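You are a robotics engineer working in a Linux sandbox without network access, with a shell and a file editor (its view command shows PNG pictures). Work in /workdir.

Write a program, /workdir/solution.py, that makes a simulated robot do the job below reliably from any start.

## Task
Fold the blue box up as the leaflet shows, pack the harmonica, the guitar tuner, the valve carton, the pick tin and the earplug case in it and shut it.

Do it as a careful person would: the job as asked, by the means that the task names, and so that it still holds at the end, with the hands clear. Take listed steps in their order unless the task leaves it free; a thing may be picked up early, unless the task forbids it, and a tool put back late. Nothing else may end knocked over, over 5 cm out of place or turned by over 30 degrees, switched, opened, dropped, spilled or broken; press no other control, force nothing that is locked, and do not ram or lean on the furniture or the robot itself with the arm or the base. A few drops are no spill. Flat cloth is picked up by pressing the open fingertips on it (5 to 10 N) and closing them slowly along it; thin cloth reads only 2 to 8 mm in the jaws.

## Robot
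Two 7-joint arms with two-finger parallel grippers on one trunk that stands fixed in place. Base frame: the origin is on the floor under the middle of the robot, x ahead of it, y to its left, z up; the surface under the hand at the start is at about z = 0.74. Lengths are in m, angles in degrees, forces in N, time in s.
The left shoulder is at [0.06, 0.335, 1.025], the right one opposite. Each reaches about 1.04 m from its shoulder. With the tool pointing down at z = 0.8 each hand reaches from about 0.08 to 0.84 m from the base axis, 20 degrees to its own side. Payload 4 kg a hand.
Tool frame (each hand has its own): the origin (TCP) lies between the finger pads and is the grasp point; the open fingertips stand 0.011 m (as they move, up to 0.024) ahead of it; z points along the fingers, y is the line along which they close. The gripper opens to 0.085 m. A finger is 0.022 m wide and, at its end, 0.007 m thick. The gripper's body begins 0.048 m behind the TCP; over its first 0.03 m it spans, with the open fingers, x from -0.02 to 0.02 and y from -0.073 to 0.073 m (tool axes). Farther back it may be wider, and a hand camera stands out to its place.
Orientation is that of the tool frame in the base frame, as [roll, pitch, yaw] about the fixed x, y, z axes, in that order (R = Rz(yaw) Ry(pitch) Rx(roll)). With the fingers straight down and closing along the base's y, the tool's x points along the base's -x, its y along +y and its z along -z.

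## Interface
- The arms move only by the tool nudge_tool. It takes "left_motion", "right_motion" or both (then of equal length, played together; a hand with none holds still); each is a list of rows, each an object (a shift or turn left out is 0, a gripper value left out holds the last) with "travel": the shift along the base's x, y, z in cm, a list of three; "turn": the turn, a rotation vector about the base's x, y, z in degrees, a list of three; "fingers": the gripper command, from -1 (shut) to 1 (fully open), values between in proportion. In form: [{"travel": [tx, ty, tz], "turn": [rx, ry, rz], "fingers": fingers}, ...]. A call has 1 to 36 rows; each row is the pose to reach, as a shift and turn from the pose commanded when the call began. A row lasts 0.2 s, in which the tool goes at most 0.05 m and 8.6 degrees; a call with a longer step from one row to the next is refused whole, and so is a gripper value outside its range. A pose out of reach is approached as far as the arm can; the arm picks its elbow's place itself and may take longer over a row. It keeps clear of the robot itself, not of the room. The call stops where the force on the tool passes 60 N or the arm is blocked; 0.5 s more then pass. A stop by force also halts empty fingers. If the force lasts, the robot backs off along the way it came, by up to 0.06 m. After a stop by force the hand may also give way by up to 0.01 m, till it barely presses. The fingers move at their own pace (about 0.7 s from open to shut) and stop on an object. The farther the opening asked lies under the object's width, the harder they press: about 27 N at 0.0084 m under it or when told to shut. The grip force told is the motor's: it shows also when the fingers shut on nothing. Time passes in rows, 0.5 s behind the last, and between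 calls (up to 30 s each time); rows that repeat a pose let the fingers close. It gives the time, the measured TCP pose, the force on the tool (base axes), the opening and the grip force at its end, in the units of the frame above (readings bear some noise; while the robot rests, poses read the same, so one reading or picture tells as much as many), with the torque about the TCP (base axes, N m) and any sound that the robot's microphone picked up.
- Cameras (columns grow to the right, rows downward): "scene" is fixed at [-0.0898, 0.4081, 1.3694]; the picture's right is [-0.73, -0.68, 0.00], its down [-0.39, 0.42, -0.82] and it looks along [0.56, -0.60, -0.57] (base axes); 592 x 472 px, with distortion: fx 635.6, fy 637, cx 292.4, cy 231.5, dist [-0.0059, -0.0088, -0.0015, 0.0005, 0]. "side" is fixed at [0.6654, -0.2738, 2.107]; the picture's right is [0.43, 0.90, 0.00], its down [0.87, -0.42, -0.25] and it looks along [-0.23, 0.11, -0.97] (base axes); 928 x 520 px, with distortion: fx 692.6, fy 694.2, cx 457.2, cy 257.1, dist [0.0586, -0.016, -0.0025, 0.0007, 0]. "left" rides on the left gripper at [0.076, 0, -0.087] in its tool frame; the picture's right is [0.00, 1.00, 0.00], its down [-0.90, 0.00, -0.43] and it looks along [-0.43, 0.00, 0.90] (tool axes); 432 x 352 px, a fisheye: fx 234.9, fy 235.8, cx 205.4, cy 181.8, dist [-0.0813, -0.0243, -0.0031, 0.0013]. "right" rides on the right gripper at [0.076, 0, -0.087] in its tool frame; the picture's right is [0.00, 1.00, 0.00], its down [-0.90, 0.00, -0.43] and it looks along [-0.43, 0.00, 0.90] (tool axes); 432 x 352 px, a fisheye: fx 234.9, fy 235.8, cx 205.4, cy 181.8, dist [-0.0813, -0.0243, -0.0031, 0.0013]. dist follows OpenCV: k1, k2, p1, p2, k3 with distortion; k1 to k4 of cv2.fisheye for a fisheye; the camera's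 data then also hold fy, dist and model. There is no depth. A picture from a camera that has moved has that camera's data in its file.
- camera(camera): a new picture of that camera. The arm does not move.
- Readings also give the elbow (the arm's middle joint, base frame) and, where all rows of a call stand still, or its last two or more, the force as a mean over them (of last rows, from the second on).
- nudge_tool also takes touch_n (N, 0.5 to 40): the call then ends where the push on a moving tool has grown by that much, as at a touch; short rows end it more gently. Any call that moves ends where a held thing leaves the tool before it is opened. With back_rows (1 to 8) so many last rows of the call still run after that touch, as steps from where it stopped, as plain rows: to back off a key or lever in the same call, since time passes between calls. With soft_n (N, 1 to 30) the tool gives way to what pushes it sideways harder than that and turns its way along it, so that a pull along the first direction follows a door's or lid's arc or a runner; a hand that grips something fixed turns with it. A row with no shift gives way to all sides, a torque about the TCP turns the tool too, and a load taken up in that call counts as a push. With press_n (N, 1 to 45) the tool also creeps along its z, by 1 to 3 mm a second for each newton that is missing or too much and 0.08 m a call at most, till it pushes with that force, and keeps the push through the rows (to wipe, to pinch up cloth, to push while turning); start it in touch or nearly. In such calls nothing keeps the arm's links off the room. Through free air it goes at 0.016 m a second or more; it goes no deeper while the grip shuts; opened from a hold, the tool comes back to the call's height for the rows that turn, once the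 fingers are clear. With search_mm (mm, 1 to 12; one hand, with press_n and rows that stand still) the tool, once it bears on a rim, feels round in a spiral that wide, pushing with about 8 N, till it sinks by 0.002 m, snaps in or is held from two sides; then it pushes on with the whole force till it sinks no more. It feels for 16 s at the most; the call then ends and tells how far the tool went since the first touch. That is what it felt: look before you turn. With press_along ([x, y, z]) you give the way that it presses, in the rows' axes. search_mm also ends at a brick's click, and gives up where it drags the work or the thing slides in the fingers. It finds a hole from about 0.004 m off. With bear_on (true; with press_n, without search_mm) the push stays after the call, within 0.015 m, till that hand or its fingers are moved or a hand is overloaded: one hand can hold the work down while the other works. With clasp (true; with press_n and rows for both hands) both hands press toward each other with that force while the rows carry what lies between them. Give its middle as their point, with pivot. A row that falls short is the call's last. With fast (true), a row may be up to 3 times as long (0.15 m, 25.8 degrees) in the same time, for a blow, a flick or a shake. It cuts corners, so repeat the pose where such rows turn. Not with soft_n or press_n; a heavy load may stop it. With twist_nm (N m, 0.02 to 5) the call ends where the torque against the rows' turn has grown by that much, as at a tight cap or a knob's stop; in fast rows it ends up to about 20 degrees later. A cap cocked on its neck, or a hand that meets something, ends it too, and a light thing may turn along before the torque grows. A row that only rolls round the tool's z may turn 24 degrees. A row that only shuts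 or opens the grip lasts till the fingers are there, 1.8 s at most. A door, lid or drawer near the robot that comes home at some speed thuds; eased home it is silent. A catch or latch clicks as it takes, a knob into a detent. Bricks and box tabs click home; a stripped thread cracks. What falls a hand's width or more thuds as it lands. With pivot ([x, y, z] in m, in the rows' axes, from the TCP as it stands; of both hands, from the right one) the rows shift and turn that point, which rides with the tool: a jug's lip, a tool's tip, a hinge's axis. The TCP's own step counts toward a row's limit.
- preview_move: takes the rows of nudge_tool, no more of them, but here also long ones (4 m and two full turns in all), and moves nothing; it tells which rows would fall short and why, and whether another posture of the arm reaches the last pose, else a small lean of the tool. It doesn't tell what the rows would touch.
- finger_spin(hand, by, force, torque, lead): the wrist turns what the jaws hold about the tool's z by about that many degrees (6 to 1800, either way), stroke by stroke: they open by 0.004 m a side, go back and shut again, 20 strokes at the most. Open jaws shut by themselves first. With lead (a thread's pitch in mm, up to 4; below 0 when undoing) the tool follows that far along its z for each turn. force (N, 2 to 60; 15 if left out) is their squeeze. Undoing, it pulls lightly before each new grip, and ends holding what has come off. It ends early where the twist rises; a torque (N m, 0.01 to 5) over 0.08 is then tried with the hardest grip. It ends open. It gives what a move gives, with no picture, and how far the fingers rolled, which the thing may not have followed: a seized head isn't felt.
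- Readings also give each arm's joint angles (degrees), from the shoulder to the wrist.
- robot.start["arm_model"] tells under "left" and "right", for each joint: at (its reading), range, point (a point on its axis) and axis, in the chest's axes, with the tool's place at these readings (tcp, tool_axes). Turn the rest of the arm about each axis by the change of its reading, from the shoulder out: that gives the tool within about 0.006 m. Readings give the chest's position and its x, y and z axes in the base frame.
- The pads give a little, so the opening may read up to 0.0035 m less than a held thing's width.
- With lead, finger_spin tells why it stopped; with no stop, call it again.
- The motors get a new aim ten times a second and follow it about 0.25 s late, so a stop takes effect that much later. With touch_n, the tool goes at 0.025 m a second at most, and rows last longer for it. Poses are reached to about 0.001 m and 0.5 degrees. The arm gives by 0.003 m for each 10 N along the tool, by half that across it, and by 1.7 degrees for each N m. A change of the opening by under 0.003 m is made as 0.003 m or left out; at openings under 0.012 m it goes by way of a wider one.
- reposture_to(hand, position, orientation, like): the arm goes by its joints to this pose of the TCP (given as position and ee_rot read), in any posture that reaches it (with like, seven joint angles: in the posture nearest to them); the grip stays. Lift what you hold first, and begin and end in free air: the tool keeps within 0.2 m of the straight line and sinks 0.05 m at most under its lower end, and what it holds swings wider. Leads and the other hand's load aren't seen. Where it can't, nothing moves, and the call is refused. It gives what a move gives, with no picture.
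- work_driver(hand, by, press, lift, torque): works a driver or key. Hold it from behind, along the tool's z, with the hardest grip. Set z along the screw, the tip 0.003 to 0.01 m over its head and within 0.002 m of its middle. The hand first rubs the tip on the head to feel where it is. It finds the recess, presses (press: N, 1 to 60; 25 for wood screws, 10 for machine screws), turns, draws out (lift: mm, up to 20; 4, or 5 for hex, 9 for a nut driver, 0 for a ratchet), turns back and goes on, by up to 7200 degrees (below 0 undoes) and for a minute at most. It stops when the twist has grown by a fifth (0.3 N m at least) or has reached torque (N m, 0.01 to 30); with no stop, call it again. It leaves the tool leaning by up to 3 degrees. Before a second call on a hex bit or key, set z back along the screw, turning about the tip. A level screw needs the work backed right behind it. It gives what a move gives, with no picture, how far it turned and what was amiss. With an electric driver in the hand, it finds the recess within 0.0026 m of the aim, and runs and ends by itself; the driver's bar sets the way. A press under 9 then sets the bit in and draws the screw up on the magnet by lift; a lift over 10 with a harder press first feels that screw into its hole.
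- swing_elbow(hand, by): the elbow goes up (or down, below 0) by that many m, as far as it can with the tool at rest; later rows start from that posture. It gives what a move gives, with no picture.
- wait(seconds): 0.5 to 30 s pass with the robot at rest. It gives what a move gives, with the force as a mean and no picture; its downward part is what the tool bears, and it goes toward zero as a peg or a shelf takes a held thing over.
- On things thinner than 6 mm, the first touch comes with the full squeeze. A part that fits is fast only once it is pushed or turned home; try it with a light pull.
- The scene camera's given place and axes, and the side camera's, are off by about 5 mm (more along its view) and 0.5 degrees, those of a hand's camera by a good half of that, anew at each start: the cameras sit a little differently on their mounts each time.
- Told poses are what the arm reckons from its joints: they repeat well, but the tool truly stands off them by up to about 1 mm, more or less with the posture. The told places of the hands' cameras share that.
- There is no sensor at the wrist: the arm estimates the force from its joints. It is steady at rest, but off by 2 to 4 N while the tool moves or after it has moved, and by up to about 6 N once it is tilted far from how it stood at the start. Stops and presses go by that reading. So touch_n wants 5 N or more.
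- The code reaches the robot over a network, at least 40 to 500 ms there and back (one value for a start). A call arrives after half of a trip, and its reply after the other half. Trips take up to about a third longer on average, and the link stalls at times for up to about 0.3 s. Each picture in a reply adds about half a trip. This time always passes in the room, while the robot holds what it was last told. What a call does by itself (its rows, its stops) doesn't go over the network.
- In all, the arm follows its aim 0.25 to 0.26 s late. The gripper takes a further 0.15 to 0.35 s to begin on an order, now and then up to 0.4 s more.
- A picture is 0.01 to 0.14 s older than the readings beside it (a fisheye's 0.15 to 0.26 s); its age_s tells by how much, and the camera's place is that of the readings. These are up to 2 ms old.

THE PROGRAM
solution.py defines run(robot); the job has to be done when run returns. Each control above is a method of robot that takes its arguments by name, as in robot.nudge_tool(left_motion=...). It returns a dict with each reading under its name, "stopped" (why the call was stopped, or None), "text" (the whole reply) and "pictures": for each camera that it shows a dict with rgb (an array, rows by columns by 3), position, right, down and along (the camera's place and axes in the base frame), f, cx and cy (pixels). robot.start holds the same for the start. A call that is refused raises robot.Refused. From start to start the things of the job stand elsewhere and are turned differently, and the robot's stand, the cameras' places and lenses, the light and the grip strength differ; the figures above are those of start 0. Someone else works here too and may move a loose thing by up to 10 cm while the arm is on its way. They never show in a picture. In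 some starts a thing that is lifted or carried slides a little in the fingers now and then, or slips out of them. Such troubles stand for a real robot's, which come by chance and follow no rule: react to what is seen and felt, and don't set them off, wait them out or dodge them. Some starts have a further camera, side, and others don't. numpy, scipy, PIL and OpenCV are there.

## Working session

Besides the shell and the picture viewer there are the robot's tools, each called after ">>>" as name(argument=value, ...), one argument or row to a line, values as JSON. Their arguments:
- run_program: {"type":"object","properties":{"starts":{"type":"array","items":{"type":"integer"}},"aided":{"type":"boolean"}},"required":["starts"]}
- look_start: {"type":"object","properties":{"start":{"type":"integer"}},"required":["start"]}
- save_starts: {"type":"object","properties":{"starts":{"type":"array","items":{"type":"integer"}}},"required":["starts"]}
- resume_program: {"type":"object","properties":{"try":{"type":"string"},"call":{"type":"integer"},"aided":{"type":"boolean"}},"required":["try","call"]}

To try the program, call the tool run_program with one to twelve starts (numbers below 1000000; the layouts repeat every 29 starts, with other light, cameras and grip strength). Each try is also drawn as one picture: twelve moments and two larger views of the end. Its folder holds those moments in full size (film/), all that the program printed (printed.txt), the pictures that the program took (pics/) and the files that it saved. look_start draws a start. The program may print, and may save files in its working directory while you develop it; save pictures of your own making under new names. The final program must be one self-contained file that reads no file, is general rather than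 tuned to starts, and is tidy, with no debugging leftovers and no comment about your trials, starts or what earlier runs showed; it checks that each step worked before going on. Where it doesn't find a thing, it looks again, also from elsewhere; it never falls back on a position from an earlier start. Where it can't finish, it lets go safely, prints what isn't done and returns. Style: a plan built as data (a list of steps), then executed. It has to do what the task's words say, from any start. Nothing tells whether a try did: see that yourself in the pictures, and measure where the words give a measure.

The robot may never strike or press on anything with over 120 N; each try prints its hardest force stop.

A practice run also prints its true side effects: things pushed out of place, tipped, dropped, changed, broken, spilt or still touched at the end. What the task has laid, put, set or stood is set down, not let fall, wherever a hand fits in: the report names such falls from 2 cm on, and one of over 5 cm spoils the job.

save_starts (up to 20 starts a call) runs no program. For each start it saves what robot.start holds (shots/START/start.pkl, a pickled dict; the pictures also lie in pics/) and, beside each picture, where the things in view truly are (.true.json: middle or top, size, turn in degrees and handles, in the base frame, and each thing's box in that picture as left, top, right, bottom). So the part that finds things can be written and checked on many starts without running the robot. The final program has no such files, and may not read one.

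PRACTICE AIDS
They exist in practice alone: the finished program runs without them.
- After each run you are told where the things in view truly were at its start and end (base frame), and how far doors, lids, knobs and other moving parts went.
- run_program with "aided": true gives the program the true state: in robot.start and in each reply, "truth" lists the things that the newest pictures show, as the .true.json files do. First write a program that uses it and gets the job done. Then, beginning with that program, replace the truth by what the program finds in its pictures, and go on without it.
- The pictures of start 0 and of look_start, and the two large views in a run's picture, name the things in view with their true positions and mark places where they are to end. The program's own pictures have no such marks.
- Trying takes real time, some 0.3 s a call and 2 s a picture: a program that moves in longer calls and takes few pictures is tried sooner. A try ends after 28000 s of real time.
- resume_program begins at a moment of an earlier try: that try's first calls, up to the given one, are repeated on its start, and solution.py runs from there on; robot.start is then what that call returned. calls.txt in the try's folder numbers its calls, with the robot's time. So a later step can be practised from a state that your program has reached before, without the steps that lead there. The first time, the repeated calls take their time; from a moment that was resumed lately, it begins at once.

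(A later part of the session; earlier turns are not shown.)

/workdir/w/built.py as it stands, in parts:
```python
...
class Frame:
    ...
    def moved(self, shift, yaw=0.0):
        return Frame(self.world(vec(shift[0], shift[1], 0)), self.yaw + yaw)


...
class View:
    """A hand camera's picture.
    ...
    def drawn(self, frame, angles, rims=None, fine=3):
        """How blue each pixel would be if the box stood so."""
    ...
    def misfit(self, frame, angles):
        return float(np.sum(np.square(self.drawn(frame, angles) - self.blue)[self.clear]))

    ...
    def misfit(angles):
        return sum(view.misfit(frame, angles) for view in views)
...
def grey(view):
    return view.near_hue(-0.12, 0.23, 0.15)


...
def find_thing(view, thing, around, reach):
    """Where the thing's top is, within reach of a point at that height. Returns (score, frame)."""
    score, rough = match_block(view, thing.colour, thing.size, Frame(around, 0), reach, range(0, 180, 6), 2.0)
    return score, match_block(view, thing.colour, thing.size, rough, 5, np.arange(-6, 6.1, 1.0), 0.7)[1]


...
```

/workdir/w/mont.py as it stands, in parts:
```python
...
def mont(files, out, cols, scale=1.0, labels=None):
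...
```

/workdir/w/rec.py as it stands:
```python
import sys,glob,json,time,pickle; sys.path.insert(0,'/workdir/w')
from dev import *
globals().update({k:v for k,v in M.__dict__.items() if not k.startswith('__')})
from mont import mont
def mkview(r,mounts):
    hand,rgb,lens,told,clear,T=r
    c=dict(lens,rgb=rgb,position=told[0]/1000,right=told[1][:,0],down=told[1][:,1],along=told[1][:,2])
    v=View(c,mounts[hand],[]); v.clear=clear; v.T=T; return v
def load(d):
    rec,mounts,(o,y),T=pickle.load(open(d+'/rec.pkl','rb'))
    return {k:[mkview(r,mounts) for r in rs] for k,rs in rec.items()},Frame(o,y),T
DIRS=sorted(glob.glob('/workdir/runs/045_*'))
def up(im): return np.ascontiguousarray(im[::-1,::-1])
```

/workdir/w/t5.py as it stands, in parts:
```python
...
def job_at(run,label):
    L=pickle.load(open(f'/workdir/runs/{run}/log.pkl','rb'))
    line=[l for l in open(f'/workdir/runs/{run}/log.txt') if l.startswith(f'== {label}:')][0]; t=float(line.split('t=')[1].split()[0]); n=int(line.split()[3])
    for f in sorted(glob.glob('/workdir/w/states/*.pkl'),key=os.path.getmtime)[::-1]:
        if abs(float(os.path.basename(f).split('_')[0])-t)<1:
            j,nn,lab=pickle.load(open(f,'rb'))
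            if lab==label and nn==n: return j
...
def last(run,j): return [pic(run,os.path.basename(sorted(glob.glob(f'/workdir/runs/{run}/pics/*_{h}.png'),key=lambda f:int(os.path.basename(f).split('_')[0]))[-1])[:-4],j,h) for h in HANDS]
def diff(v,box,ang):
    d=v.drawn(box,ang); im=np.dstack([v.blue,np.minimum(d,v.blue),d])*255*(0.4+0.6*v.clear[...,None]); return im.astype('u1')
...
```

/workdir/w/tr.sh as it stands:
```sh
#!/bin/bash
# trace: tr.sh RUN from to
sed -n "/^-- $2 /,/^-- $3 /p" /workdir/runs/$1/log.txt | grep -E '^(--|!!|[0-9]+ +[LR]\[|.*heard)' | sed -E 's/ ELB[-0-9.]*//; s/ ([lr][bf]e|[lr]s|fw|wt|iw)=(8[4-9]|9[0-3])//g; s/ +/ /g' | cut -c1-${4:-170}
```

View /workdir/runs/051_start1/film.png

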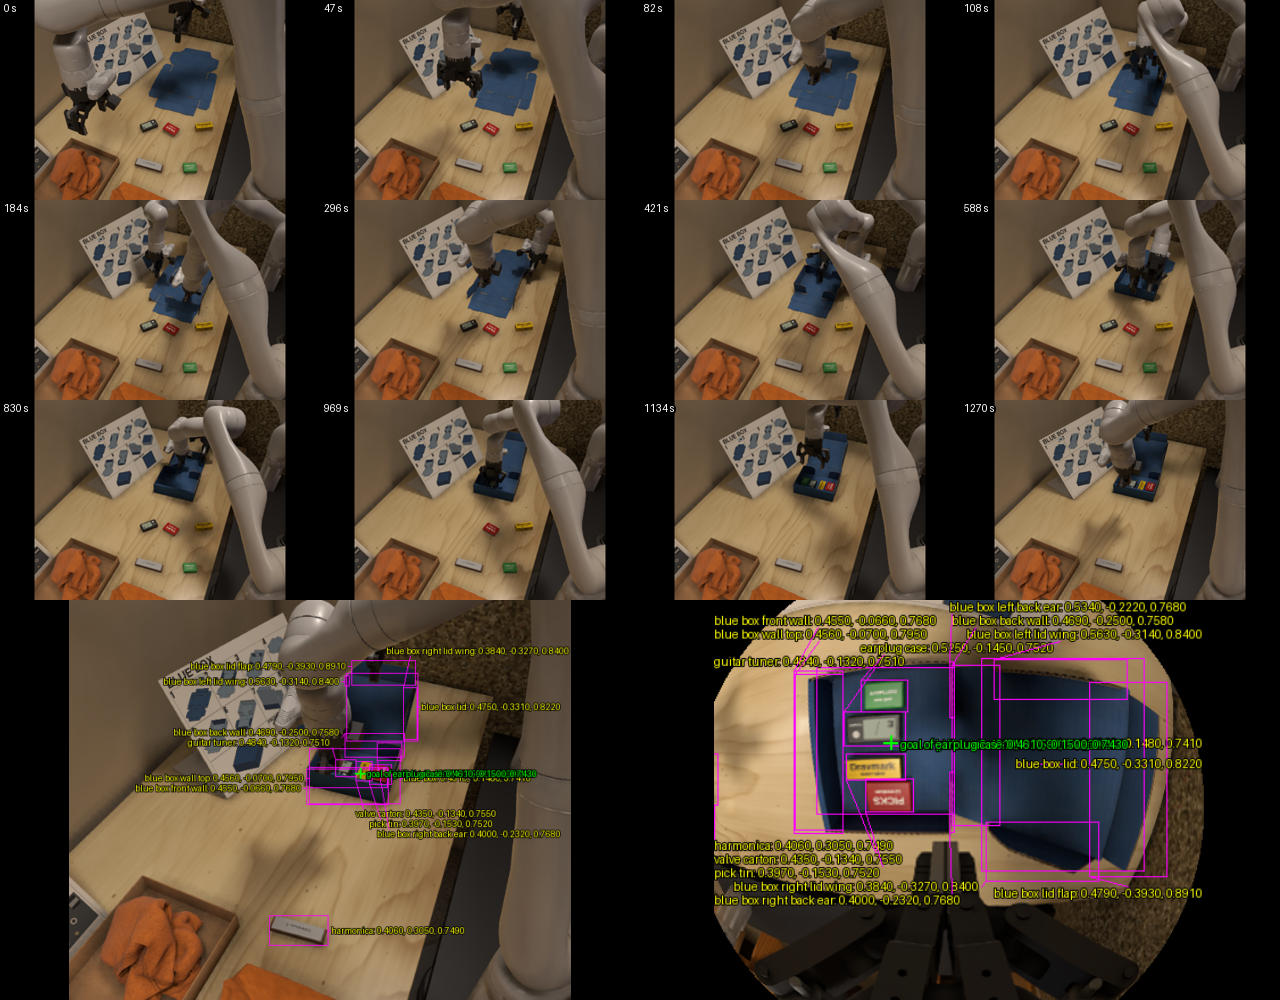

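```bash
cd /workdir/w; ./tr.sh 051_start1 15 16 | sed -n '10,24p'; ls ../runs/051_start1/pics | grep png | sort -n | tail -32 | tr '\n' ' '; cat > t6.py <<'E'
from t5 import *
run='051_start1'; j=job_at(run,25); ims=[]
fs=sorted(glob.glob(f'/workdir/runs/{run}/pics/*_left.png'),key=lambda f:int(os.path.basename(f).split('_')[0]))[-8:-1]
for f in fs:
    c=json.load(open(f[:-3]+'json')); c['rgb']=np.array(Image.open(f).convert('RGB')); v=View(c,j.rig.mounts['left'],[])
    s,t=find_thing(v,THINGS['harmonica'],vec(406,305,759),60); print(f[-14:],round(s,2),t.origin,t.yaw)
    ims+=[v.rgb[...,::-1].astype('u1'),cv2.cvtColor((grey(v)*255).astype('u1'),cv2.COLOR_GRAY2BGR)]
mont(ims[:8],'/workdir/w/a.png',4,0.9)
E
python3 t6.py
```

```text
226 L[ -0.8 -69.3 34.6] F[ 0 -3 6] w26.0 box[-0.4 1.2]0 iw=128 wt=11
227 L[ -1. -72.1 31.9] F[ 0 -1 10] w21.6 box[-0.4 1.2]0 iw=130 wt=20
228 L[ -0.8 -74.7 29.8] F[0 3 8] w14.7 box[-0.4 1.2]0 iw=127 wt=37
230 R[ 68.4 -83.3 73.1] F[4 4 0] box[-2.5 -0.7]0/tilt1 iw=120 wt=59
231 R[ 69. -85.2 65.1] F[ 5 -2 0] box[-3.5 0.3]0 iw=120 wt=59
232 L[ -3.5 -78.2 26.9] F[-1 -1 7] w9.2 R[ 69. -85.4 64.4] F[ 5 -2 6] box[-3.5 0.3]0 iw=120 wt=59
233 L[ -3.5 -78.1 26.8] F[-1 -2 10] w9.2 R[ 69.1 -87.5 63.4] F[ 5 -2 6] box[-3.5 0.3]0 iw=120 wt=59
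234 L[ -3.6 -78. 26.7] F[-1 -2 13] w9.2 R[ 69.5 -88.2 62.5] F[ 7 -4 15] box[-3.5 0.3]0 iw=120 wt=60
235 L[ -3.5 -75.3 26.2] F[-6 -2 17] w9.2 R[ 68.6 -88. 59.7] F[13 -1 18] box[-4.3 3.4]0 iw=120 wt=60
236 L[ -3.8 -75.2 25.9] F[-1 -3 19] w9.2 R[ 69.1 -89. 58.4] F[ 8 -5 18] box[-4.3 3.4]0 iw=120 wt=60
237 L[ -3.9 -75.2 25.6] F[-1 -2 20] w9.2 R[ 69.3 -89.8 56.8] F[ 7 -8 21] box[-4.3 3.4]0 iw=120 wt=60
238 L[ -3.9 -75.1 25.5] F[-1 -3 24] w9.2 R[ 69.2 -90.4 55.2] F[ 9 -9 26] box[-4.3 3.4]0 iw=120 wt=60
239 R[ 69. -90.8 54.4] F[11 -8 30] box[-4.3 3.4]0 iw=120 wt=60
240 R[ 68.9 -90.9 54.2] F[ 10 -10 35] box[-4.3 3.4]0 iw=120 wt=60
242 R[ 40.1 39.8 120.7] F[ 1 -2 -2] box[-4.2 6.4]0/tilt1 bw=-1 iw=119 wt=61
535_left.png 542_left.png 550_left.png 552_right.png 556_left.png 560_left.png 563_left.png 566_left.png 569_left.png 572_left.png 575_left.png 579_left.png 581_right.png 585_left.png 588_left.png 591_left.png 594_left.png 598_left.png 601_left.png 604_left.png 607_left.png 611_left.png 613_right.png 617_left.png 620_left.png 623_left.png 626_left.png 629_left.png 632_left.png 636_left.png 640_left.png 642_right.png s/617_left.png 0.21 [438.5 307.1 759. ] 98.0
s/620_left.png 0.0 [417.6 362.8 759. ] 138.0
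s/623_left.png 0.16 [407.6 303.2 759. ] 6.0
s/626_left.png 0.23 [411.3 305.6 759. ] 6.0
s/629_left.png 0.26 [406.1 303.7 759. ] 6.0
s/632_left.png 0.08 [357.9 270.4 759. ] 24.0
s/636_left.png 0.01 [379.4 253.7 759. ] 100.0
```

View /workdir/w/a.png

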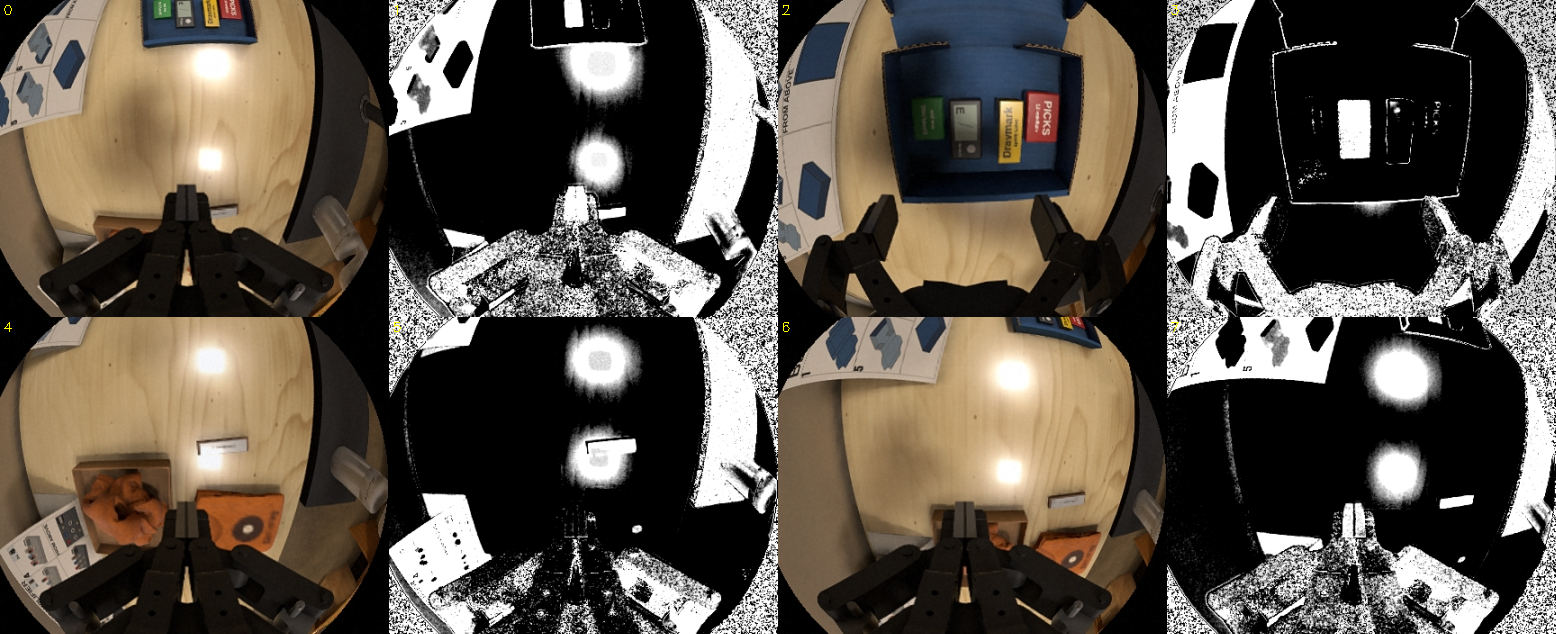

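```bash
cd /workdir/w; cat > t7.py <<'E'
from t5 import *
run='051_start1'; j=job_at(run,26); V=last(run,j); ims=[]
tb=j.box.moved((-0.6,-3.5),-0.1)
ta={**j.angles,'back wall':38.3,'lid':0.1,'flap':46.1,'near wing':94.8,'far wing':96.5,'front wall':89.5,'wall top':89.2,'inner wall':90,'near side':89.3,'far side':89.3,'near back ear':87.9,'far back ear':87.6}
print({k:round(v,1) for k,v in j.angles.items()}); print(j.rig.mounts)
for v in V:
    print(v.misfit(j.box,j.angles),v.misfit(tb,ta))
    d=v.drawn(tb,ta); ys,xs=np.nonzero(d>0.5); sl=np.s_[max(ys.min()-8,0):ys.max()+8,xs.min()-8:xs.max()+8]
    ims+=[np.clip(v.rgb[...,::-1]*1.4,0,255).astype('u1')[sl],diff(v,tb,ta)[sl]]
mont(ims,'/workdir/w/a.png',2,2.6)
E
python3 t7.py
```

```text
{'near side': 91.3, 'far side': 89.5, 'far back ear': 91.5, 'near back ear': 92.6, 'far front ear': 85.4, 'near front ear': 86.0, 'inner wall': 90.0, 'front wall': 84.3, 'wall top': 89.9, 'far wing': 95.7, 'near wing': 94.2, 'flap': 48.0, 'back wall': 40.4, 'lid': -2.2}
{'left': array([-0.1,  1.4, -5.2, -0. , -0.2,  0.2,  0.3]), 'right': array([ 1.2, -1.6,  1.7,  0. ,  0.1,  0.1,  0.3])}
3168.60595703125 3325.723388671875
4164.029296875 4207.947265625
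```

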